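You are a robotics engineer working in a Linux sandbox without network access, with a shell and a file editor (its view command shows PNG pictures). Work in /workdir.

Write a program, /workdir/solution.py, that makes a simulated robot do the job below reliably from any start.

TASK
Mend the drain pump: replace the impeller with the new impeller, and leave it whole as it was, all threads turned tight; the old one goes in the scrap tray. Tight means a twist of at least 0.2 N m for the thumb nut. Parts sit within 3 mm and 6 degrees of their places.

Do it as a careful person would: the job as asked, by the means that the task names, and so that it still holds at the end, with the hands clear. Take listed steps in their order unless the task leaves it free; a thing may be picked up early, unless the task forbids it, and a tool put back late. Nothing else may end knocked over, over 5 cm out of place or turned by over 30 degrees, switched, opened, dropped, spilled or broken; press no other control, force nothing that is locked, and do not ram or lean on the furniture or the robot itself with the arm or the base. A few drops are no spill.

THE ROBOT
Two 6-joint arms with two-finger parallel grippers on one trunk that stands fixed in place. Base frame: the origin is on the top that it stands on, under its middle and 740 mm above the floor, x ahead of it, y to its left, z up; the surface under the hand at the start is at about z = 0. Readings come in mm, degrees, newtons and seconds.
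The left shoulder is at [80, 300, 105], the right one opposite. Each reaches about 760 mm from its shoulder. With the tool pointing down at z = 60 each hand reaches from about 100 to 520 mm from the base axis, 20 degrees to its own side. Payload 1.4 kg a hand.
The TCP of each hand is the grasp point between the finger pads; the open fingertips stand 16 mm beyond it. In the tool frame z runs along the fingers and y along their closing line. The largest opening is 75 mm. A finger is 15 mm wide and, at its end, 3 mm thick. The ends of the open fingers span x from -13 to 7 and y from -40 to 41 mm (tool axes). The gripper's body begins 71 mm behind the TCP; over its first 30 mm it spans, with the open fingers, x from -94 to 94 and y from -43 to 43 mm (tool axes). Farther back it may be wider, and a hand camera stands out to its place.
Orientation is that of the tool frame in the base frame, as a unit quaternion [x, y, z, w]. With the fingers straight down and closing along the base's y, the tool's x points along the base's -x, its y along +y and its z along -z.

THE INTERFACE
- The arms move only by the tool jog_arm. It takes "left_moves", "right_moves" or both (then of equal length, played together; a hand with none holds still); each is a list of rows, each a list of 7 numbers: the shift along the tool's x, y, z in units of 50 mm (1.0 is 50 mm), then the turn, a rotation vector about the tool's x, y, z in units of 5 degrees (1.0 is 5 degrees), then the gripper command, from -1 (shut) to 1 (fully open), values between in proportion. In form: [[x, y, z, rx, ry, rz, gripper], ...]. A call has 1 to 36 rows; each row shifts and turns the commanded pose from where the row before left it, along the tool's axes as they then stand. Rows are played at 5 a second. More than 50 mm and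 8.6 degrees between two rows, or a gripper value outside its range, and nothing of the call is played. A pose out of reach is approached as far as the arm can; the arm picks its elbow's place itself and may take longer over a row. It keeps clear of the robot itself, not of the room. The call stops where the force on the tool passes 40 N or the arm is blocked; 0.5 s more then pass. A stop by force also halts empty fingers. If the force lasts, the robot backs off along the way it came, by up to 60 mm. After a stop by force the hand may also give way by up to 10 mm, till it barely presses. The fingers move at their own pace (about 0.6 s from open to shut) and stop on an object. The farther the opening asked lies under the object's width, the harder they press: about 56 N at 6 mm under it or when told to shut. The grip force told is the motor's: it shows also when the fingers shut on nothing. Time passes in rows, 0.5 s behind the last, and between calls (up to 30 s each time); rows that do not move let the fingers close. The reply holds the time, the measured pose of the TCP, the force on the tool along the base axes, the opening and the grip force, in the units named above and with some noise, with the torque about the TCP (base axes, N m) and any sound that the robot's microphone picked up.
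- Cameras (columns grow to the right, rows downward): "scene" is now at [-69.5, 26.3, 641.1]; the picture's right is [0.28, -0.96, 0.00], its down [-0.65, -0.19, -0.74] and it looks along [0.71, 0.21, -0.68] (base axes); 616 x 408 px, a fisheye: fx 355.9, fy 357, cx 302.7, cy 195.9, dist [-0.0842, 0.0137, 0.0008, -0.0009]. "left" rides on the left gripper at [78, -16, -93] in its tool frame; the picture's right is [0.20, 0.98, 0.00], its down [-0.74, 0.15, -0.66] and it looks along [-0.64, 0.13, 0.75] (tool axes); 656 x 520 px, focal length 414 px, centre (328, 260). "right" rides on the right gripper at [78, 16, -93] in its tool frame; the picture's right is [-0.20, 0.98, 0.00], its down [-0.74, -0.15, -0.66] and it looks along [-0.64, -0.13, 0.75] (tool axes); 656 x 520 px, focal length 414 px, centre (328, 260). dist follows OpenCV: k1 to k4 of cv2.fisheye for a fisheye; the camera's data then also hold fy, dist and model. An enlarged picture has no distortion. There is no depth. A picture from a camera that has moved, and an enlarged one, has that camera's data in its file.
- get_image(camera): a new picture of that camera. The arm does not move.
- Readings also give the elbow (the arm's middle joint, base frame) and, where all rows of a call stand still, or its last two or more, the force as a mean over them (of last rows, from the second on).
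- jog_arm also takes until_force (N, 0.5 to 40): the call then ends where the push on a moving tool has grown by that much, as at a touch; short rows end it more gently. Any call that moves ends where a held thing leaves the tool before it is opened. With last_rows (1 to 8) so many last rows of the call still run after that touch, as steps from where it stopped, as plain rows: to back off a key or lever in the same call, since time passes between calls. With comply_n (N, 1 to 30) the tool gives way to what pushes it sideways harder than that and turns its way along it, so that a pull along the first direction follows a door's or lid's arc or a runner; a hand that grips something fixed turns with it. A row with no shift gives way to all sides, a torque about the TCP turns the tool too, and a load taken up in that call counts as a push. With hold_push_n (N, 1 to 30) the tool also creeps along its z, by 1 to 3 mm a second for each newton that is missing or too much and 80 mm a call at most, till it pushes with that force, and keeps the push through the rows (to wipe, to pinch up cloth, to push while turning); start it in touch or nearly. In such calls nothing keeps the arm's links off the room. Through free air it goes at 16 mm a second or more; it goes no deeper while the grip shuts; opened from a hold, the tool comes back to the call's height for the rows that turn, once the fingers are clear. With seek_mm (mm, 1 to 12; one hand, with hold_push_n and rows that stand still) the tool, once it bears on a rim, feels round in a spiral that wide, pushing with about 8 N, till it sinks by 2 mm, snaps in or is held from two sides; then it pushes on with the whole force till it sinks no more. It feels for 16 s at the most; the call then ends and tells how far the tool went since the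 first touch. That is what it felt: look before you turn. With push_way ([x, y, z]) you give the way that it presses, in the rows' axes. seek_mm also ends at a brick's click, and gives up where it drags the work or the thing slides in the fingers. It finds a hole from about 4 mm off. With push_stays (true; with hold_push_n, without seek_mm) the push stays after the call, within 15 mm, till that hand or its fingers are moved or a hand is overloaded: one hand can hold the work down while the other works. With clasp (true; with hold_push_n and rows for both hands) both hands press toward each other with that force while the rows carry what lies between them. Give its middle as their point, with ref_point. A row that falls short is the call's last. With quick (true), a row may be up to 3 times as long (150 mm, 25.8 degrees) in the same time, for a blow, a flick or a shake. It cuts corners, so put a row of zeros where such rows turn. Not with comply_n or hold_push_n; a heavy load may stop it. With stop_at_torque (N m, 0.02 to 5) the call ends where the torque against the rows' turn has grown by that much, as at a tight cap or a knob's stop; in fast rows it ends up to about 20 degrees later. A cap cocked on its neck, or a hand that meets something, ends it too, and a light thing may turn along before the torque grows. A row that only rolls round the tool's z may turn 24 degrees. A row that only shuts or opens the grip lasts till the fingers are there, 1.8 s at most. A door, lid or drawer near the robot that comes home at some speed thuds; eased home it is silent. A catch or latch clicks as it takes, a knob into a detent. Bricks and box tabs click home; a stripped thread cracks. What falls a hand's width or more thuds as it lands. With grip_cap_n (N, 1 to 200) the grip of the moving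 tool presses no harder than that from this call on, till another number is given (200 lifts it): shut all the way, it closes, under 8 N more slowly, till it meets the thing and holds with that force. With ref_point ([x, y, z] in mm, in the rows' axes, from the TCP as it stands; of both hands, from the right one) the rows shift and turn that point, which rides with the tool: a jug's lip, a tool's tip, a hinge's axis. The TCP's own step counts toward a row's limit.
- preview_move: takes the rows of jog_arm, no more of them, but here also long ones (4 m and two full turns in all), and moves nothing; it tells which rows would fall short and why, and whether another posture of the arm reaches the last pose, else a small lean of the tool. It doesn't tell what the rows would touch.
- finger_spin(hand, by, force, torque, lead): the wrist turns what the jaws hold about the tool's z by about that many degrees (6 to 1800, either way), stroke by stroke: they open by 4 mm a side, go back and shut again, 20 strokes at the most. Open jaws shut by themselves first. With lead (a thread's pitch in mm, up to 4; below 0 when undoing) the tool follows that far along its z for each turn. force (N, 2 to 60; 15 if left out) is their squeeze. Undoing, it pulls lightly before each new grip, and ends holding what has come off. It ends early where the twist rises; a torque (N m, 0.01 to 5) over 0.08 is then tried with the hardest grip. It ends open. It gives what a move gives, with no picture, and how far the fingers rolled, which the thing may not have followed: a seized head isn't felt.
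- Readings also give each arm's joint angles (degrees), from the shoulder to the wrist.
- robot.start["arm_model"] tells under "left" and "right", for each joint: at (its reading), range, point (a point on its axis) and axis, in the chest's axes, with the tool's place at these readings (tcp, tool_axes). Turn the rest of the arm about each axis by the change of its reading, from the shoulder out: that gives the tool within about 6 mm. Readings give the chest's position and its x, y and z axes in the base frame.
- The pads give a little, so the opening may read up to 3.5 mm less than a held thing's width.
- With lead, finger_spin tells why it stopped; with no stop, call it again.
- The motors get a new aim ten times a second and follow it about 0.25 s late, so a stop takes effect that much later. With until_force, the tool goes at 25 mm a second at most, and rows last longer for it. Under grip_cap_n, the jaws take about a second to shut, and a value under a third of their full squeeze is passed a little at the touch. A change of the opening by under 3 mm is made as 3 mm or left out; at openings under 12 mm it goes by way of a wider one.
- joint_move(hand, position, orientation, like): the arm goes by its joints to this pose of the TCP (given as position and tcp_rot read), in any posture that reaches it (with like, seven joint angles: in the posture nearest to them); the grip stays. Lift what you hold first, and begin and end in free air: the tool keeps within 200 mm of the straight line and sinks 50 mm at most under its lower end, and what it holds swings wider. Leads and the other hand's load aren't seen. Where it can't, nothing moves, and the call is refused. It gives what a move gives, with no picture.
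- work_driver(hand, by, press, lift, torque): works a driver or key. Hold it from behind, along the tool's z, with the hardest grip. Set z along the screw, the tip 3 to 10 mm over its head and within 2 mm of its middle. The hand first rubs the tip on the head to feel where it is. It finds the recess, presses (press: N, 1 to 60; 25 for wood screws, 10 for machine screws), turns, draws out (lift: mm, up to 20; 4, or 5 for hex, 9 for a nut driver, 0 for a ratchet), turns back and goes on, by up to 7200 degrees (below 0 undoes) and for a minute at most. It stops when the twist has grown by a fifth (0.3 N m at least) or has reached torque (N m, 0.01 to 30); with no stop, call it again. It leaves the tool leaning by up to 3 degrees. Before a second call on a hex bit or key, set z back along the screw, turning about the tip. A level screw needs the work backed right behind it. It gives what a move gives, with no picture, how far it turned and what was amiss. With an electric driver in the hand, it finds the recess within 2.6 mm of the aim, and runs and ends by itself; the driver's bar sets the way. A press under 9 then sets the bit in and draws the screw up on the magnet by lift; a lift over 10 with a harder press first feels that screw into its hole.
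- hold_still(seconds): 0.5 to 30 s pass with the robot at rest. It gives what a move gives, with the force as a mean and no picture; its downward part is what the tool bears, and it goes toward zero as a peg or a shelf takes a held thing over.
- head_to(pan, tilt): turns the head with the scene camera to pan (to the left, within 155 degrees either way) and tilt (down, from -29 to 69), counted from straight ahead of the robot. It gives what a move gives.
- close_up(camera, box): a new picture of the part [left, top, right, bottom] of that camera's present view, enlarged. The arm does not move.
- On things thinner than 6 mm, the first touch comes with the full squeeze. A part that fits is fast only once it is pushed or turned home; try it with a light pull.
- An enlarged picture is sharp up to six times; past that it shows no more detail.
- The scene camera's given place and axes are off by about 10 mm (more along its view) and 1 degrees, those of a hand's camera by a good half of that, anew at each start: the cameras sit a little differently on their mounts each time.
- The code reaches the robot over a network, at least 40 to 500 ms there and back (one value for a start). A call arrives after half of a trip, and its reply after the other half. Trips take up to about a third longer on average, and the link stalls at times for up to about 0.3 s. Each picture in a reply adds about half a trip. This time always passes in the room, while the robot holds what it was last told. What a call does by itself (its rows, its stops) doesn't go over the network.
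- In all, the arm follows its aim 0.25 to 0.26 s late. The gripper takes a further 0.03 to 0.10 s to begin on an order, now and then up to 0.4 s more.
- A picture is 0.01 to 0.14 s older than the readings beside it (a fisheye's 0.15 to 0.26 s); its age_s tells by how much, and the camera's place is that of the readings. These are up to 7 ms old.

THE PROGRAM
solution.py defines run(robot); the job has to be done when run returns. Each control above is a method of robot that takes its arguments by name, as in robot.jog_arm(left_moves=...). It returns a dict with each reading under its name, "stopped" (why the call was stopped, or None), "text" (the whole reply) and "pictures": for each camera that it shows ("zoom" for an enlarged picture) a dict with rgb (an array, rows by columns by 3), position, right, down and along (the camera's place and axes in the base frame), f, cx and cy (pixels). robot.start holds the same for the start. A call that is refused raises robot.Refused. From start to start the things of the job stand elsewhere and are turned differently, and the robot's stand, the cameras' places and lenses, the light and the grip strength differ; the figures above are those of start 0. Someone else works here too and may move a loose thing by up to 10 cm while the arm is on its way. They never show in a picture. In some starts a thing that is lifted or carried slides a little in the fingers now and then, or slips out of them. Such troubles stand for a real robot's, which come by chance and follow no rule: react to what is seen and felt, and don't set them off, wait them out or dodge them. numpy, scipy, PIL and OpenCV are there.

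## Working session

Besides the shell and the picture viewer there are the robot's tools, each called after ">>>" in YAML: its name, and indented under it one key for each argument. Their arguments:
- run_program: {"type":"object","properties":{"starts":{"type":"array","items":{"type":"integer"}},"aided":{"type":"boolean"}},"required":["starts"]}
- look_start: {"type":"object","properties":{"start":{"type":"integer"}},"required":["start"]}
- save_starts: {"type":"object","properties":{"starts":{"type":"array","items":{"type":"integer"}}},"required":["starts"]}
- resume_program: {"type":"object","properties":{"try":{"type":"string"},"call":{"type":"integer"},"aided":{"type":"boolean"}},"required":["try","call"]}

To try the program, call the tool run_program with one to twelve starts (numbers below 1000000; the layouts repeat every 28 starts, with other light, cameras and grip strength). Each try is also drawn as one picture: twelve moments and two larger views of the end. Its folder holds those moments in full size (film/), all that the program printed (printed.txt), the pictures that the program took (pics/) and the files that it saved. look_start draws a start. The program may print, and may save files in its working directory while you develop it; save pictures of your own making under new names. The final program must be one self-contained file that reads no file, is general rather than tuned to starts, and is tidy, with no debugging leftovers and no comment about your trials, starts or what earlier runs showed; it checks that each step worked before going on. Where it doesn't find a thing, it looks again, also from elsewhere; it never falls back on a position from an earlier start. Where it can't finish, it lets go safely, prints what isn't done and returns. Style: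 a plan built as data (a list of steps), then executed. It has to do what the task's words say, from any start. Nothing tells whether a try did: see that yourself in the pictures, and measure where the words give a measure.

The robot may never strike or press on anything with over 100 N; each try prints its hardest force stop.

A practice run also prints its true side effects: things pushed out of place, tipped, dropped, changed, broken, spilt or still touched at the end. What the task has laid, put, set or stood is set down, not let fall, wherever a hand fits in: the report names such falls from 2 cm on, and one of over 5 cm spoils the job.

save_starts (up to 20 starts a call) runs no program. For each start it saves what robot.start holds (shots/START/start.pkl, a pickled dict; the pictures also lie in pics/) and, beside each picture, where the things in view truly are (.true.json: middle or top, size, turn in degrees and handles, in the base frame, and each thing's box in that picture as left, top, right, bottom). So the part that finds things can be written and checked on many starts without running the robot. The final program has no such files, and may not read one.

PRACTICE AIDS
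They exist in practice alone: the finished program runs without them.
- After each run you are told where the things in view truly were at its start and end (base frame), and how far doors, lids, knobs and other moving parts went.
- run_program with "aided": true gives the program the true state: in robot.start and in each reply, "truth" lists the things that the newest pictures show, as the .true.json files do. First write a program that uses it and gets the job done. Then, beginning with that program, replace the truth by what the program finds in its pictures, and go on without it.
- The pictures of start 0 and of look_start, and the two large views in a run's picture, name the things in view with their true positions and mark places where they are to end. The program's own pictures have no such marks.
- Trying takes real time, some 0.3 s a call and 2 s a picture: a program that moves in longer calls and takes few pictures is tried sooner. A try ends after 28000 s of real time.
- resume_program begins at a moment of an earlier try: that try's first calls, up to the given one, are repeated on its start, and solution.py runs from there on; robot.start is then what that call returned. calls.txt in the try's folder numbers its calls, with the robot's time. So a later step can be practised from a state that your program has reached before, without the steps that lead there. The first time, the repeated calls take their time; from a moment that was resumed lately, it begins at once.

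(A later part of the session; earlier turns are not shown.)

```bash
cd /workdir && cat src/40_arm.py src/50_things.py
```

```text
# --------------------------------------------------------------------- arms

OPEN = 75
JOINT_STIFFNESS = np.radians([80, 80, 80, 10, 10, 10])  # N m a degree


class Arm:
    """One soft arm. Its true joint angles are its readings plus offsets that its camera keeps up to date."""

    def __init__(self, robot, side):
        self.robot, self.side, self.opening = robot, side, OPEN
        self.offsets, self.doubt = np.zeros(6), spread(1.2, 1.5, 1.5, 2.5, 2, 2.5)
        self.friction = np.array([.35, .4, .4, .65, .55, .4])
        self.sag, self.push = np.zeros(6), np.zeros(6)
        self.q, self.heard = None, ''
        self.note(robot.start)
        self.command = forward(side, self.q)
        self.mount = inv(self.command) @ Picture(robot.start['pictures'][side]).camera
        self.eye = self.mount

    def note(self, reply):
        R = Rotation.from_quat(reply[self.side + '_tcp_rot']).as_matrix()
        q = inverse(self.side, frame(R, reply[self.side + '_position']))
        if self.q is not None:
            moved = norm(q - self.q)
            self.doubt = self.doubt + spread(.5, .6, .6, .7, .6, .7) * min(1, .03 + moved / 40)
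        self.q, self.width, self.angles = q, reply[self.side + '_width'], list(reply[self.side + '_joint angles'])
        self.force, self.moment = np.array(reply[self.side + '_force']), np.array(reply[self.side + '_moment'])
        self.heard += str(reply.get('heard', ''))
        return reply

    @property
    def pose(self):
        return forward(self.side, self.q + self.offsets)

    def joints(self, T):
        """The readings at which the tool truly has this pose."""
        return inverse(self.side, T) - self.offsets

    def rows(self, aims, mm=45, degrees=8.3):
        rows, grip = [], float(np.clip(self.opening / OPEN * 2 - 1, -1, 1))
        for aim in aims:
            for T in between(self.command, aim, mm, degrees):
                rows.append([*(untwist(inv(self.command) @ T) / [50, 50, 50, 5, 5, 5]).tolist(), grip])
                self.command = T
        return rows

    def jog(self, rows, **options):
        """Play rows. Returns False if a stop that was asked for cut them short."""
        for i in range(0, len(rows), 36):
            reply = self.note(self.robot.jog_arm(**{self.side + '_moves': rows[i:i + 36]}, **options))
            if reply['stopped'] or 'out of reach' in reply['text']:
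                self.resume_command()
                if 'stop_at_torque' in options and reply['stopped']:
                    return False
                raise Trouble(f"the {self.side} arm was stopped ({reply['stopped'] or 'out of reach'})")
        return True

    def follow(self, path, wait=0, **options):
        """Go through joint readings, leading each joint by what its friction holds back."""
        aims, last = [self.command] * wait, self.q
        for q in path:
            self.push = self.friction * np.clip((q - last) / .15, -1, 1)
            aim = np.clip(q + self.sag + self.push, LIMITS[:, 0] + .3, LIMITS[:, 1] - .3)
            aims.append(forward(self.side, aim))
            last = q
        return self.jog(self.rows(aims, *((60, 25) if options.get('quick') else ())), **options)

    def swing(self, q):
        self.follow(joint_steps(self.q, q, 5))

    def line(self, T, mm=15):
        """Move the tool straight to a pose, by so many mm a row."""
        self.follow([self.joints(P) for P in between(self.pose, T, mm)])

    def nudge(self, T):
        """Correct a small miss."""
        error = self.joints(T) - self.q
        way = np.sign(error) * (abs(error) > .05)
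        self.push = np.where(way == np.sign(self.push), self.push + .8 * error, .7 * way * self.friction)
        self.jog(self.rows([forward(self.side, self.joints(T) + self.sag + self.push)]))

    def settle(self, T, mm):
        for _ in range(2):
            if norm((self.pose - T)[:3, 3]) > mm:
                self.nudge(T)

    def lower(self, T, beyond=20):
        """Go down toward a pose until the tool stays behind its aim. Returns its height over the pose."""
        aim, lags = self.pose[2, 3] - T[2, 3], [3]
        while aim > -beyond and lags[-1] < np.median(lags) + 4:
            aim -= 10 if aim > 16 and len(lags) > 3 else 4
            self.follow([self.joints(shift(z=aim) @ T)])
            lags.append(self.pose[2, 3] - T[2, 3] - aim)
        return self.pose[2, 3] - T[2, 3]

    def pull(self, most):
        """Aim ever higher, by so many mm at most. Tells whether the tool came along."""
        start = self.pose
        for aim in range(9, most + 1, 5):
            self.follow([self.joints(shift(z=aim) @ start)])
            if self.pose[2, 3] - start[2, 3] > aim / 3:
                return True
        self.relax()
        return False

    def press(self, T, force):
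        """Bear straight down with so many newtons on something that holds the tool at this pose."""
        q = self.joints(T)
        levers = [(forward(self.side, q + .01 * e) - forward(self.side, q))[2, 3] / np.radians(10) for e in np.eye(6)]
        self.jog(self.rows([forward(self.side, q + self.sag - force * np.array(levers) / JOINT_STIFFNESS)], 6, 2))

    def relax(self):
        """Stop pressing on whatever the tool touches."""
        self.push = np.zeros(6)
        self.jog(self.rows([forward(self.side, self.q + self.sag)]))

    def fingers(self, opening):
        self.opening = opening
        self.jog(self.rows([self.command]))

    def grip(self, thing):
        self.fingers(max(thing.grasp.width - 10, 0))
        if not self.holds(thing):
            raise Trouble(f'the fingers did not get hold of the {thing.name}')

    def holds(self, thing):
        return -5 < self.width - thing.grasp.width < 4

    def resume_command(self):
        """Make the commanded pose known again, after a call that moved it by itself."""
        self.command, self.push = forward(self.side, self.q + self.sag), np.zeros(6)
        self.note(self.robot.joint_move(
            hand=self.side, like=self.angles, position=self.command[:3, 3].tolist(),
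            orientation=Rotation.from_matrix(self.command[:3, :3]).as_quat().tolist()))

    def look(self):
        picture = Picture(self.robot.get_image(camera=self.side)['pictures'][self.side])
        picture.camera = self.pose @ self.eye
        hide_gripper(picture, inv(self.eye), self.width)
        return picture

    def find_eye(self):
        """Measure where the camera sits on the hand, from the fingers in its picture."""
        picture = Picture(self.robot.get_image(camera=self.side)['pictures'][self.side])
        fit = picture.fit(lambda T: finger_edges(picture, T, self.width), inv(self.mount),
                          spread(8, 8, 8, .4, .4, .4), 70, np.arange(.84, 1.19, .03))
        if fit.score > .7:
            self.eye = inv(fit.pose)
        return fit.score > .7

    def sight(self, picture, shape, place, others=(), wide=0, slack=np.zeros((6, 6))):
        """Correct the joint offsets by a shape, and its place as far as slack allows. Returns the fit and the place."""
        def view(offsets):
            return inv(forward(self.side, self.q + offsets) @ self.eye) @ place
        expected = view(self.offsets)
        J = np.array([untwist(inv(expected) @ view(self.offsets + .01 * e)) / .01 for e in np.eye(6)]).T
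        prior = J @ self.doubt @ J.T + slack
        fit = picture.fit(lambda T: picture.edges(shape, T, others), expected, prior, wide)
        if fit.score > .5:
            place = place @ twist(slack @ np.linalg.solve(prior, untwist(inv(expected) @ fit.pose)))
            picture.camera = place @ inv(fit.pose)
            self.offsets = inverse(self.side, picture.camera @ inv(self.eye)) - self.q
            gain = np.linalg.solve(prior, J @ self.doubt).T
            self.doubt = self.doubt - gain @ (prior - fit.cov) @ gain.T
        return fit, place


# ------------------------------------------------------------------- things

# The height of the fingertips over a thing's foot, its width there, the opening to come with,
# the tool's headings from which it can be held, and how far the arm may strain to pull it off.
Grasp = namedtuple('Grasp', 'tips width opening turns pull')
ALL_ROUND = range(0, 360, 10)

# The patch of colour that gives a thing away.
Cue = namedtuple('Cue', 'rgb height radius alone', defaults=[1.6])


class Thing:
    """A thing that stands on the table, sits on the pump or is held by an arm."""

    def __init__(self, name, shape, cue, period=360, grasp=None, seat=None):
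        self.name, self.shape, self.cue, self.period, self.grasp, self.seat = name, shape, cue, period, grasp, seat
        self.box = bounds([solid for solid in shape if bounds([solid])[2, 1] > 10])
        self.radius = abs(bounds(shape)[:2]).max()
        self.on = self.at = self.last_seen = None
        self.not_at = []

    def put(self, at, on=None):
        self.at, self.on = at, on

    def lose(self):
        self.last_seen = self.pose
        self.put(None)

    @property
    def pose(self):
        return self.on.pose @ self.at if self.on else self.at

    @property
    def rise(self):
        """How high a part on the pump sits over its seat."""
        return self.at[2, 3] - self.seat[2, 3]

    def tool(self, yaw, tilt):
        """The tool's pose for holding the thing, in the thing's frame."""
        T = pointing_down((0, 0, 0), yaw, tilt)
        pad, tip = act(T, (-4, 0, 12)), act(T, [(5.4, 0, 18), (-7, 0, 18)])[:, 2].min()
        return shift(-pad[0], -pad[1], self.grasp.tips - tip) @ T

    def balls(self):
        """Points all over the thing's box, in the frame of what carries it."""
        grid = list(product(*(np.linspace(low, high, 3) for low, high in self.box)))
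        return np.c_[act(self.at, grid), np.zeros(len(grid))]


def the_things():
    blue, white = (20, 45, 97), (140, 145, 145)
    nut = NUT, Cue((186, 165, 70), 12, 12), 10, Grasp(4.5, 25.4, 42, ALL_ROUND, 14)
    body = Grasp(7, 55.5, OPEN, (0, 180), 40)
    hub = Grasp(13.5, 14.4, 32, ALL_ROUND, 60)
    things = [
        Thing('pump', BASE, Cue(blue, 115, 28)),
        Thing('scrap tray', TRAY, Cue((100, 26, 28), 10, 45), 180),
        Thing('leaflet', LEAFLET, Cue(white, 100, 150, 0), 120),
        Thing('new impeller', impeller('white'), Cue(white, 10, 17), 60, hub, shift(z=64)),
        Thing('old impeller', impeller('brown'), Cue((95, 75, 50), 10, 17), 60, hub, shift(z=64)),
        Thing('volute', VOLUTE, Cue((115, 120, 125), 22, 28), 360, body, shift(z=65)),
        Thing('lint chamber', CHAMBER, Cue(blue, 22, 28), 360, body, shift(z=95)),
        Thing('first thumb nut', *nut, shift(-STUD, 0, 125)),
        Thing('second thumb nut', *nut, shift(STUD, 0, 125))]
    return {thing.name: thing for thing in things}


# -------------------------------------------------------------- looking round

def log_colour(rgb):
    """Brightness, red over green and blue over green."""
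    return np.log(np.add(rgb, 12.)) @ [[1 / 3, 1, 0], [1 / 3, -1, -1], [1 / 3, 0, 1]]


class View:
    """A whole picture of any camera, in which to look for things on the table."""

    def __init__(self, robot, name, pose=None):
        self.robot, self.name = robot, name
        self.data = robot.get_image(camera=name)['pictures'][name]
        self.camera = Picture(self.data).camera if pose is None else pose
        self.size = np.array(self.data['rgb'].shape[1::-1])

    def pixels(self, points):
        data, p = self.data, act(inv(self.camera), points)
        off = norm(p[..., :2], -1) + 1e-9
        angle = np.minimum(np.arctan2(off, p[..., 2]), 1.3)
        far = angle * np.polyval([*data['dist'][::-1], 1], angle ** 2) if 'dist' in data else np.tan(angle)
        return p[..., :2] * (far / off)[..., None] * [data['f'], data.get('fy', data['f'])] + [data['cx'], data['cy']]

    def spots(self, cue, known):
        """The places, likeliest first, where a colour stands out; known solids count for little."""
        covered = np.zeros(self.size[::-1], np.uint8)
        for solid in known:
            hull = cv2.convexHull(self.pixels(outline(solid, self.camera[:3, 3], 20)[0]).astype(np.int32))
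            cv2.fillConvexPoly(covered, hull, 1)
        wanted = log_colour(cue.rgb)
        tolerance = np.array([.7, *[.13 + .3 * norm(wanted[1:])] * 2])
        like = np.exp(-np.square((log_colour(self.data['rgb']) - wanted) / tolerance).sum(2))
        like *= 1 - .85 * cv2.dilate(covered, np.ones((13, 13)))
        step = max(cue.radius / 5, 3)
        x, y = np.meshgrid(np.arange(-350, 600, step), np.arange(-600, 600, step))
        points = np.dstack([x, y, np.full_like(x, cue.height)])
        like = cv2.remap(like.astype(np.float32), self.pixels(points).astype(np.float32) - .5, None, cv2.INTER_LINEAR)
        patch, around = (cv2.GaussianBlur(like, (0, 0), size * cue.radius / step, borderType=cv2.BORDER_CONSTANT)
                         for size in (.6, 1.8))
        merit = patch - cue.alone * around
        peaks = (merit == cv2.dilate(merit, np.ones((7, 7)))) & (merit > .015)
        return points[peaks][np.argsort(-merit[peaks])]

    def close_up(self, point, radius):
        half = min(radius / norm(point - self.camera[:3, 3]) * self.data['f'], self.size.min() / 2)
        middle = self.pixels(point).clip(half, self.size - half)
        box = [int(value) for value in (*(middle - half), *(middle + half))]
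        return self.robot.close_up(camera=self.name, box=box)['pictures']['zoom']

    def examine(self, thing, shape, spot, known):
        """The score and the place of a shape that stands on the table near a spot."""
        data, eye = self.close_up(spot, thing.radius + 40 + thing.cue.radius), self.camera[:3, 3]
        if thing.shape is LEAFLET:
            data = dict(data, rgb=cv2.morphologyEx(data['rgb'], cv2.MORPH_CLOSE, np.ones((5, 5))))
        others, away = [(known, inv(self.camera))], spot - eye
        place = standing(spot, np.degrees(np.arctan2(away[1], away[0])) - 90)
        rough = Picture(data, min(1, 70 * norm(away) / thing.radius / data['f']))
        for picture, reach, scales, turns in (
                (rough, 40 + thing.cue.radius, (1,), np.arange(-thing.period / 2, thing.period / 2, 10)),
                (Picture(data), 8 + thing.radius / 8, (.975, 1, 1.025), np.arange(0, thing.period / 2 + 1, 90))):
            fit = picture.fit(lambda T: picture.edges(shape, T, others), inv(self.camera) @ place,
                              spread(25, 25, 15, 2, 2, 10), reach * picture.f / norm(away), scales, turns)
            T = self.camera @ fit.pose
            place = standing(eye + (T[:3, 3] - eye) * eye[2] / (eye[2] - T[2, 3]), heading(T))
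        return fit.score * (fit.count > 40), place
```

```bash
cd /workdir && cat src/60_bench.py src/70_scout.py
```

```text
# ------------------------------------------------- the bench, and ways over it

OVER_TABLE, OVER_PUMP = 55, STUD_TOP + 12
TILTS = -25, -15, -5, 5, 10, 15, 20, 25
TOO_NEAR, WELL_CLEAR = 4, 20


def cramp(room):
    """What it costs to work with so many mm of room."""
    return np.exp(-max(room, TOO_NEAR) / 8) + (room < TOO_NEAR) * (10 + min(TOO_NEAR - room, 50) / 10)


class Bench:
    """What is known of the arms and the things, and the planning that goes by it."""

    def __init__(self, robot):
        self.robot, self.things = robot, the_things()
        self.arms = [Arm(robot, side) for side in SIDE]
        self.pump, self.head_error = self.things['pump'], np.zeros(3)
        self.table_end = max(arm.pose[0, 3] for arm in self.arms)
        for part in self.things.values():
            if part.seat is not None and part.name != 'new impeller':
                part.put(part.seat, self.pump)

    def other(self, arm):
        return self.arms[arm is self.arms[0]]

    def carried(self, carrier):
        return [thing for thing in self.things.values() if thing.on is carrier]

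    def whole(self, thing, without=None):
        """A thing's shape with the parts that sit on it."""
        return sum((moved(part.shape, part.at) for part in self.carried(thing) if part is not without), thing.shape)

    def solids(self, without=None):
        return [solid for thing in self.carried(None) if thing.at is not None and thing is not without
                for solid in moved(self.whole(thing, without), thing.at)]

    def clearance(self, arm, opening, solids, floor, other_q, load=()):
        """A function of an arm's readings: how far it is from the robot and from the solids that top a floor."""
        hand = np.vstack([hand_balls(arm.side, round(opening)), *(thing.balls() for thing in load)])
        robot = Obstacles(STAND + arm_solids(self.other(arm).side, other_q))
        room = Obstacles([rod('table', 2000, -200, -100), *(s for s in solids if bounds([s])[2, 1] > floor)])

        def clear(q):
            balls, joints = arm_balls(arm.side, q, hand)
            own = Obstacles([strut(*joints[:2], 47)]).gaps(balls[:len(hand)])
            true_balls = arm_balls(arm.side, q + arm.offsets, hand)[0]
            return min(own.min() + TOO_NEAR, robot.gaps(balls).min() + TOO_NEAR, room.gaps(true_balls).min())
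        return clear

    def way_clearance(self, arm, other_q):
        solids = [rod('table', 2000, -100, 35), *self.solids()]
        if self.pump.at is not None:
            solids += moved([block('studs', both(STUD + 8), both(28), (0, STUD_TOP))], self.pump.at)
        return self.clearance(arm, max(arm.opening, arm.width), solids, 34, other_q, self.carried(arm))

    def resting(self, arm):
        """Readings that put an arm out of the way."""
        clear = self.way_clearance(arm, self.other(arm).q)
        swings = SIDE[arm.side] * np.array([45, 30, 60, 15, 0])
        options = [inverse(arm.side, pointing_down(arm_root(arm.side) + rz(a) @ [190, 0, 45], a, 10)) for a in swings]
        return max(options, key=lambda q: min(clear(q), 2 * WELL_CLEAR))

    def over_pump(self, place):
        return (abs(act(inv(self.pump.at), place[:3, 3])[:2]) < [75, 50]).all()

    def lift(self, place):
        """How far a thing has to rise from a place before it can travel."""
        return (OVER_PUMP if self.over_pump(place) else OVER_TABLE) - place[2, 3]

    def room_at(self, arm, thing, place, heights=None):
        """A function of the tool's pose on a thing: the room for coming down to it at this place."""
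        clear = self.clearance(arm, thing.grasp.opening, self.solids(thing), place[2, 3] + thing.grasp.tips + 1,
                               self.resting(self.other(arm)))

        def room(tool):
            path = [arm.joints(shift(z=z) @ place @ tool) for z in heights or np.linspace(0, self.lift(place), 3)]
            free = 4 * (min(map(joint_room, path)) - 2.5)
            return free if free < 0 else min(free, *map(clear, path))
        return room

    def choose_grasp(self, thing, goal, spins):
        """The arm and the tool's pose that best take a thing and, if it can be done, also bring it to its goal."""
        options = []
        for arm in self.arms:
            here, there = self.room_at(arm, thing, thing.pose), spins and self.room_at(arm, thing, goal)
            far = sum(norm((T[:3, 3] - arm_root(arm.side))[:2]) ** 2 for T in (thing.pose, goal)) / 1e6
            for tilt in TILTS:
                arriving = lru_cache(None)(lambda yaw: cramp(there(thing.tool(yaw, tilt))))
                for yaw in thing.grasp.turns:
                    tool = thing.tool(yaw, tilt)
                    room = here(tool)
                    if room > TOO_NEAR / 2:
                        cost = 2 * cramp(room) + min((arriving((yaw + spin) % 360) for spin in spins), default=0)
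                        roll = arm.joints(thing.pose @ tool)[5]
                        options.append((cost + far + ((tilt - 12) / 45) ** 2 + (roll / 400) ** 2, arm, tool))
        if not options:
            raise Trouble(f'no hand can get at the {thing.name}')
        return min(options, key=lambda option: option[0])[1:]

    def choose_spin(self, thing, goal, spins):
        """The room for bringing a held thing to its goal, and the goal's best turn for that."""
        room, arm = self.room_at(thing.on, thing, goal), thing.on
        options = [(room(frame(rz(spin)) @ inv(thing.at)), goal @ frame(rz(spin))) for spin in spins]
        return min(options, key=lambda o: cramp(o[0]) + (arm.joints(o[1] @ inv(thing.at))[5] / 400) ** 2)

    def choose_spot(self, thing, near):
        """A free place on the table for a held thing, not far from a point."""
        arm, root = thing.on, arm_root(thing.on.side)
        spots = np.array(list(product(np.arange(110, self.table_end - 25, 20), range(-390, 391, 20), [8], [thing.radius])))
        free = Obstacles(self.solids(thing) + STAND).gaps(spots)
        reach = norm(spots[:, :2] - root[:2], 1)
        costs = 6 * np.maximum(60 - free, 0) + norm(spots[:, :2] - near[:2], 1) + 3 * np.maximum(abs(reach - 280) - 80, 0)
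        options = []
        for i in np.argsort(costs)[:150:3]:
            room, place = self.choose_spin(thing, standing(spots[i]), range(0, 360, 30))
            options.append((costs[i] / 200 + cramp(room), place))
            if room > WELL_CLEAR:
                break
        return min(options, key=lambda option: option[0])[1]

    def choose_strokes(self, nut):
        """The arm, its tilt and the widest range of headings in which it can turn a nut on its stud."""
        options = []
        for arm, tilt in product(self.arms, (5, 10, 15)):
            seat = self.pump.at @ nut.seat
            room, way = self.room_at(arm, nut, seat, [2]), act(inv(seat), arm_root(arm.side))
            yaws = np.degrees(np.arctan2(-way[1], -way[0])) + np.arange(-105, 106, 7.5)
            good = np.array([room(nut.tool(yaw, tilt)) > 8 for yaw in yaws])
            run = max(np.split(yaws, np.flatnonzero(np.diff(good)) + 1)[int(not good[0])::2], key=len, default=[0])
            options.append((run[-1] - run[0] - 2 * abs(tilt - 10) - norm(way[:2]) / 5, arm, tilt, run[0], run[-1]))
        _, arm, tilt, first, last = max(options, key=lambda option: option[0])
        if last - first < 45:
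            raise Trouble(f'no hand can turn the {nut.name}')
        return arm, tilt, first, last

    def choose_lookout(self, arm, point):
        """Readings at which an arm's camera looks at a point from a safe distance, or None."""
        clear = self.way_clearance(arm, self.resting(self.other(arm)))
        poses = [pointing_down([*point[:2], z] - rz(yaw) @ [far, 0, 0], yaw, tilt)
                 for yaw in range(0, 360, 15) for far, tilt in ((150, 10), (210, 10), (210, 25)) for z in (140, 170)]
        options = [q for q in map(arm.joints, poses) if joint_room(q) > 4 and abs(q[0]) < 100]
        best = max(options, key=lambda q: min(clear(q), 50) - abs(q - arm.q).max() / 10, default=None)
        return best if best is not None and clear(best) > WELL_CLEAR else None

    def route(self, arm, goal):
        """Readings through which an arm gets to a goal, well clear of everything once it is away from both ends."""
        clear, start = self.way_clearance(arm, self.other(arm).q), arm.q
        ends = [(q, clear(q) - 2) for q in (start, goal)]

        def free(a, b):
            steps = joint_steps(a, b, 2)
            return all(clear(q) >= min(WELL_CLEAR, *(room + abs(q - end).max() / 2 for end, room in ends))
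                       for q in steps[::5] + steps)

        def length(vias):
            return sum(norm((b - a) * [2, 2, 2, 1, 1, .5]) for a, b in zip([start, *vias], [*vias, goal]))

        if free(start, goal):
            return [goal]
        chance = np.random.default_rng(0)
        vias = [start + (goal - start) * chance.choice([0, .5, 1]) + chance.normal(0, size, 6) * [1, 1, 1, 1, .2, 1]
                for size in np.linspace(4, 30, 200)]
        vias = sorted((q for q in vias if joint_room(q) > 3 and clear(q) > WELL_CLEAR), key=lambda q: length([q]))
        firsts, lasts = [], []
        for q in vias:
            leaves, arrives = free(start, q), free(q, goal)
            if leaves and arrives:
                return [q, goal]
            firsts += [q] * leaves
            lasts += [q] * arrives
        for a, b in sorted(product(firsts, lasts), key=length)[:300]:
            if free(a, b):
                return [a, b, goal]
        raise Trouble(f'the {arm.side} arm has no clear way')


# --------------------------------------------------------- moving and seeing

HEAD_VIEWS = (0, 60), (55, 55), (-55, 55), (0, 38), (125, 64), (-125, 64)
SEEN, FOUND, SURELY_FOUND = .5, .6, .75


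class Scout(Bench):
    """Moves the arms over the bench, and keeps track of the things on it."""

    def swing(self, arm, goal):
        for q in self.route(arm, goal):
            arm.swing(q)

    def rest(self, arm):
        goal = self.resting(arm)
        if abs(goal - arm.q).max() > 5:
            self.swing(arm, goal)

    def travel(self, arm, aim):
        """Bring a tool to the pose that aim() gives, with a last look before it gets over the pump."""
        self.rest(self.other(arm))
        *vias, goal = self.route(arm, arm.joints(aim()))
        for q in vias:
            arm.swing(q)
        far = norm((aim() - arm.pose)[:3, 3])
        if far > 90 and self.over_pump(aim()):
            arm.swing(goal + (arm.q - goal) * 60 / far)
            self.gauge(arm, 50)
        arm.swing(arm.joints(aim()))

    def head_views(self):
        for pan, tilt in HEAD_VIEWS:
            self.robot.head_to(pan=pan, tilt=tilt)
            view = View(self.robot, 'scene')
            view.camera = shift(*self.head_error) @ view.camera
            yield view

    def hand_views(self, points):
        for point in points:
            for arm in sorted(self.arms, key=lambda arm: norm(arm_root(arm.side) - point)):
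                q = self.choose_lookout(arm, point)
                if q is not None:
                    self.rest(self.other(arm))
                    self.swing(arm, q)
                    yield View(self.robot, arm.side, arm.pose @ arm.eye)

    def all_views(self, near):
        if near is not None:
            yield from self.hand_views([near[:3, 3]])
        for arm in self.arms:
            self.rest(arm)
        yield from self.head_views()
        yield from self.hand_views([act(self.pump.at, (x, y, 0)) for x, y in ((0, 100), (0, -100), (130, 0), (-130, 0))])
        yield from self.hand_views([np.array([x, y, 0]) for x, y in product((150, 350), (-400, -200, 200, 400))])

    def search(self, things, views):
        """Look for those of the things whose place isn't known, in one view after another."""
        while any(thing.at is None for thing in things) and (view := next(views, None)):
            robot = [solid for arm in self.arms if arm.side != view.name for solid in arm_solids(arm.side, arm.q)]
            for thing in things:
                if thing.at is None:
                    self.search_view(thing, view, self.solids() + robot)

    def search_view(self, thing, view, known):
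        best = FOUND
        for spot in view.spots(thing.cue, known)[:4]:
            score, place = view.examine(thing, self.whole(thing), spot, known)
            refuted = view.name == 'scene' and any(norm((place - T)[:3, 3]) < 15 for T in thing.not_at)
            if score > best and not refuted:
                best = score
                thing.put(place)
            if best > SURELY_FOUND:
                break

    def find(self, thing):
        """Make sure that a thing's place is known."""
        if thing.at is None and thing.last_seen is not None and self.over_pump(thing.last_seen):
            self.search_seat(thing)
        self.search([thing], self.all_views(thing.last_seen))
        if thing.at is None:
            raise Trouble(f'the {thing.name} is nowhere to be seen')

    def search_seat(self, part):
        """See whether a part that got away over the pump sits on it."""
        for view in self.hand_views([self.pump.at[:3, 3]]):
            part.put(shift(z=3) @ part.seat, self.pump)
            if self.check_seat(self.arms[view.name == 'right'], part, 50):
                return
            part.put(None)

    def others(self, picture, *shown):
        return [(thing.shape, inv(picture.camera) @ thing.pose)
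                for thing in self.things.values() if thing.at is not None and thing not in shown]

    def see(self, arm, thing, wide=0, slack=0, without=None, picture=None):
        """Sight a thing that stands on the table, with its parts; it may be so many mm from its place."""
        picture = picture or arm.look()
        parts = [part for part in self.carried(thing) if part is not without]
        fit, thing.at = arm.sight(picture, self.whole(thing, without), thing.at, self.others(picture, thing, *parts),
                                  wide, spread(slack, slack, 0, 0, 0, slack / 3))
        return fit.score > SEEN

    def measure(self, picture, thing, cov, wide=0):
        """The score and the pose of a thing in the frame of what carries it."""
        others = self.others(picture, thing)
        fit = picture.fit(lambda T: picture.edges(thing.shape, T, others), inv(picture.camera) @ thing.pose, cov, wide)
        return fit.score, inv(thing.on.pose) @ picture.camera @ fit.pose

    def check_grip(self, thing, picture):
        """Measure how a held thing sits in the fingers, where it may have slid."""
        spin = .01 if thing.shape is NUT else 1
        score, grip = self.measure(picture, thing, spread(1, 1, 1, .7, .7, spin))
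        slid_score, slid = self.measure(picture, thing, spread(4, 4, 4, 6, 6, 3 * spin), 40)
        if max(score, slid_score) < SEEN or not thing.on.holds(thing):
            raise Trouble(f'the {thing.name} is not in the fingers as it should be')
        thing.at = slid if slid_score > score + .08 else grip

    def gauge(self, arm, wide=0):
        """Sight the pump, and measure what the arm holds in the same picture. Tells whether the pump was seen."""
        picture = arm.look()
        seen = self.see(arm, self.pump, wide, picture=picture)
        for thing in self.carried(arm):
            self.check_grip(thing, picture)
        return seen

    def check_seat(self, arm, part, wide=0):
        """Measure how a part sits on the pump. Tells whether it is there."""
        picture = arm.look()
        if not self.see(arm, self.pump, wide, without=part, picture=picture):
            raise Trouble('the pump is not seen')
        spin = .01 if part.shape is NUT else 3
        score, at = self.measure(picture, part, spread(.3, .3, 2, .3, .3, spin))
        if score > SEEN:
            part.at = standing(part.seat[:2, 3], heading(at) * (part.period == 60), at[2, 3])
        return score > SEEN
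```

```bash
cd /workdir && cat src/75_skills.py src/80_plan.py dev/dbg.py dev/full.py
```

```text
# ------------------------------------------------------------------ the work

SEATED, LOOSE_NUT, TIGHT = 1.8, 5.2, .38


class Strokes:
    """An arm's turns round a nut, between a first and a last heading; toward the last one undoes it."""

    def __init__(self, nut, arm, tilt, first, last):
        self.nut, self.arm, self.tilt, self.first, self.last = nut, arm, tilt, first, last
        self.most = int(10 * 360 / (last - first))

    def turn(self, to, rise=0, **options):
        """Turn the tool to a heading. Returns False if a torque stopped it."""
        arm, nut, middle = self.arm, self.nut, (self.first + self.last) / 2
        now = middle + wrap(heading(inv(nut.pose) @ arm.pose) - 180 - middle)
        yaws = np.linspace(now, to, int(abs(to - now) / 22) + 2)[1:]
        path = [arm.joints(shift(z=rise) @ nut.pose @ nut.tool(yaw, self.tilt)) for yaw in yaws]
        return arm.follow(path, quick=True, **options)

    def twists(self):
        """Go through a tightening stroke in small steps, and read the twist after each."""
        for yaw in np.arange(self.last - 7.5, self.first, -7.5):
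            self.turn(yaw)
            yield self.arm.moment[2]


class Mechanic(Scout):
    """The steps of the job. Each goes on from whatever state it finds, and raises Trouble if it didn't work."""

    def look_round(self, *things):
        self.search(things, self.head_views())
        if self.pump.at is None:
            for arm in self.arms:
                self.rest(arm)
            raise Trouble('the pump is nowhere to be seen')

    def get_bearings(self):
        """Measure each hand's camera and, by the pump, the errors of each arm and of the head."""
        for arm in self.arms:
            self.rest(arm)
        for arm in sorted(self.arms, key=lambda arm: norm(arm_root(arm.side) - self.pump.at[:3, 3])):
            if arm.eye is arm.mount:
                arm.find_eye()
            lookout, before = self.choose_lookout(arm, self.pump.at[:3, 3]), self.pump.at
            if lookout is not None:
                self.rest(self.other(arm))
                self.swing(arm, lookout)
                if arm.eye is arm.mount and not arm.find_eye():
                    raise Trouble(f'the {arm.side} camera does not show its fingers well')
                if not self.see(arm, self.pump, 110, 5 if self.head_error.any() else 25):
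                    raise Trouble('the pump is not where it seemed to be')
            error = (self.pump.at - before)[:3, 3]
            self.head_error += error
            for thing in self.carried(None):
                if thing.at is not None and thing is not self.pump:
                    thing.put(shift(*error) @ thing.at)

    def sight_again(self, arm, thing, wide=0, slack=0):
        """Sight a thing on the table or a part on the pump; if it's gone, forget its place."""
        if thing.on is self.pump:
            there = self.check_seat(arm, thing, wide)
        else:
            there = self.see(arm, thing, wide, slack)
        if not there:
            thing.not_at.append(thing.pose)
            thing.lose()
            raise Trouble(f'the {thing.name} is not where it was')

    def come_down(self, arm, thing, tool):
        """Bring open fingers round a thing, sighting it on the way."""
        arm.opening = thing.grasp.opening
        self.travel(arm, lambda: shift(z=self.lift(thing.pose)) @ thing.pose @ tool)
        self.sight_again(arm, thing, 60, 12)
        if self.room_at(arm, thing, thing.pose)(tool) < 0:
            raise Trouble(f'the {thing.name} has to be taken another way')
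        above = thing.box[2, 1] - thing.grasp.tips + 6
        if self.lift(thing.pose) > above + 12:
            arm.line(shift(z=above) @ thing.pose @ tool)
            self.sight_again(arm, thing, 25, 1)
        arm.line(thing.pose @ tool, 8)
        self.sight_again(arm, thing, 0, 1)
        arm.settle(thing.pose @ tool, 1.3)

    def take(self, thing, goal=None, spins=()):
        """Get hold of a thing, if possible so that it can be brought to a goal."""
        self.find(thing)
        if thing.on not in self.arms:
            arm, tool = self.choose_grasp(thing, thing.pose if goal is None else goal, spins)
            self.come_down(arm, thing, tool)
            arm.grip(thing)
            tool = arm.pose
            if not arm.pull(thing.grasp.pull):
                raise Trouble(f'the {thing.name} does not come off')
            self.lift_off(arm, thing, tool)

    def lift_off(self, arm, thing, tool):
        """Lift a thing that was gripped with the tool at this pose, and has come free."""
        place = thing.pose
        thing.put(inv(tool) @ place, arm)
        arm.line(shift(z=self.lift(place)) @ tool, 8)
        self.check_grip(thing, arm.look())

    def carry(self, thing, place):
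        """Bring a held thing over a place."""
        self.travel(thing.on, lambda: shift(z=self.lift(place)) @ place @ inv(thing.at))

    def let_go(self, thing, place, on=None):
        arm = thing.on
        arm.relax()
        arm.fingers(thing.grasp.opening)
        thing.put(inv(on.pose) @ place if on else place, on)
        arm.line(shift(z=self.lift(place)) @ arm.pose, 12)

    def set_down(self, thing, place):
        """Stand a held thing on a place under it."""
        arm = thing.on
        if abs(arm.lower(place @ inv(thing.at))) > 12:
            raise Trouble(f'the {thing.name} does not come down as it should')
        self.let_go(thing, standing(thing.pose[:2, 3], heading(thing.pose), place[2, 3]))
        self.sight_again(arm, thing, 30, 3)

    def park(self, thing, near):
        place = self.choose_spot(thing, near[:3, 3])
        self.carry(thing, place)
        self.check_grip(thing, thing.on.look())
        self.set_down(thing, place)

    def fetch(self, thing, goal, spins):
        """Bring a thing over a goal, by way of the table if no one grasp will do. Returns the goal as it is turned."""
        for _ in range(3):
            self.take(thing, goal, spins)
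            room, place = self.choose_spin(thing, goal, spins)
            if room > TOO_NEAR:
                self.carry(thing, place)
                return place
            self.park(thing, goal)
        raise Trouble(f'no hand can bring the {thing.name} to its place')

    def set_aside(self, part):
        self.find(part)
        if part.on:
            self.take(part)
            self.park(part, self.pump.at)

    def scrap(self, part, tray):
        self.find(tray)
        self.find(part)
        if part.on or (abs(act(inv(tray.at), part.at[:3, 3])[:2]) > tray.box[:2, 1]).any():
            self.fetch(part, tray.at @ shift(z=TRAY_FLOOR), ALL_ROUND)
            self.sight_again(part.on, tray, 60, 12)
            self.check_grip(part, part.on.look())
            self.set_down(part, standing(tray.at[:2, 3], heading(part.pose), TRAY_FLOOR))

    def line_up(self, part, place):
        """Bring a held part to just over a place on the pump."""
        arm = part.on
        for height in 14, 7, 3:
            if height == 3 or part.pose[2, 3] > place[2, 3] + height + 2:
                arm.line(shift(z=height) @ place @ inv(part.at), 8)
                self.gauge(arm)
        for _ in range(4):
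            miss = untwist(inv(place) @ part.pose)
            if norm(miss[:2]) < .7 and (abs(miss[5]) < .7 or part.period < 360):
                break
            arm.nudge(shift(z=2.5) @ place @ inv(part.at))
            self.gauge(arm)

    def slip_on(self, part, seat, entry, rest):
        """Lower a held part over the studs or the shaft, which it meets at one height over its seat, down to another."""
        arm = part.on
        if not self.gauge(arm, 40):
            raise Trouble('the pump is not seen')
        for aside in (0, 0), (0, 0), (1.3, 0), (-1.3, 0), (0, 1.3), (0, -1.3):
            place = seat @ shift(*aside)
            if part.pose[2, 3] > seat[2, 3] + entry - 5:
                self.line_up(part, shift(z=entry) @ place)
            arm.lower(shift(z=rest) @ place @ inv(part.at), beyond=8)
            self.gauge(arm)
            if part.pose[2, 3] < seat[2, 3] + rest + 3.5:
                return
        raise Trouble(f'the {part.name} does not go on')

    def press_home(self, part, seat):
        arm = part.on
        arm.heard, tool = '', arm.pose
        for force in range(10, 47, 6):
            arm.press(tool, force)
            if 'snap' in arm.heard:
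                return
        arm.relax()

    def fit(self, part):
        """Put a part on the pump; a nut is left loose on its stud."""
        self.find(part)
        if part.on is not self.pump:
            seat = self.fetch(part, self.pump.at @ part.seat, range(0, 360, part.period))
            arm, on_shaft, rest = part.on, part.period == 60, LOOSE_NUT * (part.shape is NUT)
            self.slip_on(part, seat, (SHAFT_TOP if on_shaft else STUD_TOP + 2) - seat[2, 3], rest)
            if on_shaft:
                self.press_home(part, seat)
            self.let_go(part, shift(z=rest) @ seat, self.pump)
            self.sight_again(arm, part)

    def reach_nut(self, nut):
        """Bring open fingers round a nut on its stud."""
        strokes = Strokes(nut, *self.choose_strokes(nut))
        room = self.room_at(strokes.arm, nut, nut.pose)
        tools = [nut.tool(yaw, strokes.tilt) for yaw in np.linspace(strokes.first, strokes.last, 9)]
        self.come_down(strokes.arm, nut, max(tools, key=room))
        return strokes

    def regrip(self, strokes, yaw):
        """Open, turn back to a heading and measure the nut."""
        strokes.arm.opening = strokes.nut.grasp.opening
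        strokes.turn(yaw, wait=3)
        self.sight_again(strokes.arm, strokes.nut)
        strokes.arm.settle(strokes.nut.pose @ strokes.nut.tool(yaw, strokes.tilt), 2.5)
        strokes.arm.grip(strokes.nut)

    def unscrew(self, nut):
        self.find(nut)
        if nut.on is self.pump:
            strokes = self.reach_nut(nut)
            arm = strokes.arm
            for _ in range(strokes.most):
                self.regrip(strokes, strokes.first)
                strokes.turn(strokes.last, 1)
                tool = arm.pose
                if nut.rise > LOOSE_NUT - 1.9 and arm.holds(nut) and arm.pull(9):
                    nut.at = shift(z=LOOSE_NUT) @ nut.seat
                    return self.lift_off(arm, nut, tool)
            raise Trouble(f'the {nut.name} does not come off')

    def run_down(self, nut):
        self.fit(nut)
        strokes = self.reach_nut(nut)
        for _ in range(strokes.most):
            self.regrip(strokes, strokes.last)
            if not strokes.turn(strokes.first, -2, stop_at_torque=.35) and nut.rise < SEATED:
                return self.withdraw(strokes.arm)
        raise Trouble(f'the {nut.name} does not run down its stud')

    def tighten(self, nut):
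        strokes = self.reach_nut(nut)
        strokes.turn(strokes.last)
        idle = list(strokes.twists())
        for _ in range(4):
            self.regrip(strokes, strokes.last)
            felt = []
            for free, loaded in zip(idle, strokes.twists()):
                felt.append(loaded - free)
                if len(felt) > 2 and np.mean(felt[-3:]) > TIGHT and nut.rise < SEATED:
                    return self.withdraw(strokes.arm)
        raise Trouble(f'the {nut.name} does not get tight')

    def withdraw(self, arm):
        """Let go of anything that isn't carried, and rise clear of the work."""
        load = self.carried(arm)
        if not load and arm.opening < arm.width - 2:
            arm.relax()
            arm.fingers(min(arm.width + 17, OPEN))
        lowest = load[0].pose if load else arm.pose @ shift(z=22)
        rise = self.lift(lowest) if self.pump.at is not None else 0
        if rise > 3:
            arm.line(shift(z=rise) @ arm.pose, 10)

    def recover(self):
        """After trouble: note what was dropped, and get the hands clear."""
        for arm in self.arms:
            for thing in self.carried(arm):
                if not arm.holds(thing):
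                    thing.lose()
            self.withdraw(arm)

    def clear_hands(self):
        for arm in self.arms:
            for thing in self.carried(arm):
                self.park(thing, thing.pose)
        for arm in self.arms:
            self.rest(arm)


# ------------------------------------------------------------------ the plan

PLAN = [
    (Mechanic.look_round, 'pump', 'scrap tray', 'leaflet', 'new impeller'),
    (Mechanic.get_bearings,),
    (Mechanic.find, 'scrap tray'),
    (Mechanic.find, 'new impeller'),
    (Mechanic.unscrew, 'first thumb nut'),
    (Mechanic.set_aside, 'first thumb nut'),
    (Mechanic.unscrew, 'second thumb nut'),
    (Mechanic.set_aside, 'second thumb nut'),
    (Mechanic.set_aside, 'lint chamber'),
    (Mechanic.set_aside, 'volute'),
    (Mechanic.scrap, 'old impeller', 'scrap tray'),
    (Mechanic.fit, 'new impeller'),
    (Mechanic.fit, 'volute'),
    (Mechanic.fit, 'lint chamber'),
    (Mechanic.run_down, 'first thumb nut'),
    (Mechanic.run_down, 'second thumb nut'),
    (Mechanic.tighten, 'second thumb nut'),
    (Mechanic.tighten, 'first thumb nut'),
    (Mechanic.clear_hands,)]
TRIES = 5


def in_words(step):
    action, *names = step
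    return f"{action.__name__.replace('_', ' ')} {', '.join(names)}".strip()


def attempt(mechanic, step):
    """Do a step, with fresh tries after trouble. Tells whether it worked."""
    action, *names = step
    for tries in range(TRIES):
        try:
            if tries:
                mechanic.recover()
            action(mechanic, *(mechanic.things[name] for name in names))
            return True
        except (Trouble, mechanic.robot.Refused) as trouble:
            print(f'{in_words(step)}: {trouble}')
    return False


def run(robot):
    mechanic = Mechanic(robot)
    for done, step in enumerate(PLAN):
        if not attempt(mechanic, step):
            attempt(mechanic, (Mechanic.recover,))
            attempt(mechanic, PLAN[-1])
            print('Not done:', '; '.join(map(in_words, PLAN[done:-1])))
            return
    print('The pump has its new impeller and is closed tight; the old one is in the scrap tray.')
# development only: logging, overlays
import pickle, sys, time, os
np.set_printoptions(precision=2,suppress=True,linewidth=200)
LOGF=open('log.txt','a') if os.path.basename(os.getcwd()).count('_start') else sys.stdout
def log(*a): print(*a,file=LOGF,flush=True)
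def overlay(pic,edges_at,fit,scale=1):
    im=cv2.resize((255*(pic.rgb/255.)**.8).astype('uint8'),None,fx=scale,fy=scale,interpolation=cv2.INTER_CUBIC)
    e=edges_at(fit.pose)
    if len(e.points):
        g,w=pic.match(e,2); ok=(norm(g-e.pixels,1)<1)&(w>0)
        for p,o in zip(e.pixels,ok): cv2.circle(im,tuple(int(x) for x in ((p+.5)*scale-.5)*16),12,(0,255,0) if o else (255,0,255),-1,cv2.LINE_AA,4)
    return im
class Rec:
    n=0; truth=None
    def __init__(s,robot):
        s.r=robot; s.start=robot.start; s.Refused=robot.Refused; s.calls=[]; s.last=robot.start; s.truth=robot.start.get('truth')
    def __getattr__(s,name):
        def f(**k):
            try: r=getattr(s.r,name)(**k)
            except s.Refused as e:
                log('REFUSED',name,e); raise
            Rec.n+=1
            e={a:b for a,b in r.items() if a!='pictures'}
            if r.get('truth'): s.truth=r['truth']
            with open('calls.pkl','ab') as F: pickle.dump((Rec.n,name,k,e),F)
            h=k.get('hand') or ('left' if 'left_moves' in k else 'right' if 'right_moves' in k else None)
            opts={a:b for a,b in k.items() if not a.endswith('moves') and a not in('hand','position','orientation')}
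            if h and h+'_position' in r:
                extra=[l for l in r['text'].split('\n') if not l.startswith(('t:','left_','right_','chest','head pan')) and 'joints allow' not in l]
                log(f"#{Rec.n} t{r['t']} {name[:6]} {h[0]} n{len(k.get(h+'_moves',[]))}",r[h+'_position'],'F',r[h+'_force'],r[h+'_moment'],'w',r[h+'_width'],r[h+'_grip_force'],opts or '',*extra)
                s.last=r
            else: log(f'#{Rec.n}',name,opts)
            for p in r.get('pictures',{}).values(): p['n']=Rec.n
            return r
        return f
_init=Picture.__init__
def _i(s,d,*a): _init(s,d,*a); s.n=d.get('n',0); s.k=0; s.data=d
Picture.__init__=_i
_fit=Picture.fit
def _f(s,edges_at,expected,cov,*a,**k):
    t=time.time(); f=_fit(s,edges_at,expected,cov,*a,**k); s.k+=1
    log(f'   fit {s.n}.{s.k} {sys._getframe(1).f_code.co_name} score {f.score:.2f} n {f.count} moved',untwist(inv(expected)@f.pose),'sd',np.sqrt(np.diag(f.cov)),f'{time.time()-t:.1f}s')
    if LOGF is not sys.stdout: cv2.imwrite(f'fit{s.n:04d}_{s.k}.jpg',overlay(s,edges_at,f)[...,::-1],[1,92])
    return f
Picture.fit=_f
def true(robot,name): return [t for t in robot.truth if t['name']==name]
def tell(robot,*names):
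    log('   TRUTH',[(t['name'],t['centre'],t['yaw'],t['tilt']) for t in robot.truth if 'centre' in t and any(n in t['name'] for n in names)])
def keep(name,**k): pickle.dump(k,open(name+'.pkl','wb'))
def keep_view(name,arm,pic,**k): keep(name,data=pic.data,camera=pic.camera,hidden=pic.hidden,eye=arm.eye,pose=arm.pose,width=arm.width,**k)
def save_arm(name,*arms,**k): keep(name,arms=[{a:b for a,b in x.__dict__.items() if a!='robot'} for x in arms],n=Rec.n,**k); log('SAVED',name,'at call',Rec.n)
def load_arm(path,robot):
    d=pickle.load(open(path,'rb')); out=[]
    for a in d['arms']: x=Arm.__new__(Arm); x.__dict__.update(a); x.robot=robot; out.append(x)
    Rec.n=d['n']; return out,d
def pumpshape(n):
    parts=[BASE,moved(VOLUTE,shift(z=65)),moved(CHAMBER,shift(z=95)),moved(NUT,shift(STUD,0,125)),moved(NUT,shift(-STUD,0,125))]
    return sum(parts[:n],[])

# development harness
_attempt,_run=attempt,run
def state(m): return dict(arms=[{a:b for a,b in x.__dict__.items() if a!='robot'} for x in m.arms],things={n:dict(at=t.at,on=None if t.on is None else getattr(t.on,'side',None) or t.on.name,last_seen=t.last_seen,not_at=t.not_at) for n,t in m.things.items()},head_error=m.head_error,table_end=m.table_end,n=Rec.n)
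def restore(robot,path):
    d=pickle.load(open(path,'rb')); m=Mechanic.__new__(Mechanic); m.robot=robot; m.things=the_things(); m.pump=m.things['pump']; m.head_error=d['head_error']; m.table_end=d['table_end']; m.arms=[]
    for a in d['arms']: x=Arm.__new__(Arm); x.__dict__.update(a); x.robot=robot; m.arms.append(x)
    for n,t in d['things'].items():
        m.things[n].__dict__.update(t); m.things[n].on={None:None,'left':m.arms[0],'right':m.arms[1],**m.things}[t['on']]
    Rec.n=d['n']; return m
_print=print
def print(*a,**k):
    _print(*a,**k)
    if not k: _print('!!',*a,file=LOGF,flush=True)
def attempt(m,step):
    i=PLAN.index(step) if step in PLAN else 99; keep(f'step{i}',**state(m)); log(f'==== STEP {i} {in_words(step)} at call {Rec.n} t{m.robot.last["t"]} wall {time.time()-T0:.0f}')
    ok=_attempt(m,step)
    log('   BELIEF',[(n[:9],t.pose[:3,3].round(1).tolist(),round(heading(t.pose))) for n,t in m.things.items() if t.at is not None]); log('   offsets',[a.offsets for a in m.arms])
    if m.robot.truth: tell(m.robot,'')
    return ok
def traced(cls,*names):
    for name in names:
        def wrapit(f,name):
            def g(s,*a,**k):
                log('  >',name,*[getattr(x,'name',None) or getattr(x,'side','') for x in a]); r=f(s,*a,**k)
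                if name in('gauge','check_grip') :
                    for t in s.things.values():
                        if t.on in s.arms and t.seat is not None and name=='gauge': log('    miss',untwist(inv(s.pump.at@t.seat)@t.pose))
                elif name=='check_seat': log('  < seat',r,round(a[1].rise,2),[(t['centre'],t['yaw']) for t in s.robot.truth or [] if t['name'][-3:]==a[1].name[-3:] and t['centre'][2]>50])
                elif isinstance(r,(float,bool,tuple)): log('  <',name,[getattr(x,'side',x) if not isinstance(x,np.ndarray) else (x[:3,3].round(0),round(heading(x))) for x in r] if isinstance(r,tuple) else r)
                return r
            g.__name__=name; return g
        setattr(cls,name,wrapit(getattr(cls,name),name))
traced(Mechanic,'come_down','lift_off','carry','let_go','set_down','line_up','slip_on','press_home','withdraw','recover','gauge','check_seat','choose_grasp','choose_spin','choose_strokes','search_view')
_follow=Arm.follow
def _fo(s,path,*a,**k):
    q0=s.q.copy(); r=_follow(s,path,*a,**k)
    with open('follow.pkl','ab') as F: pickle.dump(dict(n=Rec.n,side=s.side,q0=q0,path=path,q=s.q,cmd=inverse(s.side,s.command),opening=s.opening,width=s.width,opts=k,who=sys._getframe(1).f_code.co_name),F)
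    return r
Arm.follow=_fo
_sight=Arm.sight
def _si(s,picture,shape,place,*a,**k):
    o=s.offsets.copy(); fit,p=_sight(s,picture,shape,place,*a,**k)
    with open('sight.pkl','ab') as F: pickle.dump(dict(n=Rec.n,side=s.side,q=s.q,before=o,offsets=s.offsets,fit=tuple(fit),place=p,eye=s.eye,solids=len(shape),width=s.width,opening=s.opening),F)
    return fit,p
Arm.sight=_si
T0=time.time()
RESUME=None; UNTIL=99
def run(robot):
    r=Rec(robot)
    if RESUME is None and UNTIL==99: return _run(r)
    m=restore(r,RESUME) if RESUME else Mechanic(r); k=int(RESUME.split('step')[-1][:-4]) if RESUME else 0
    for step in PLAN[k:UNTIL]:
        if not attempt(m,step): print('GAVE UP'); return
    keep(f'step{UNTIL}',**state(m)); log('END at call',Rec.n)
```

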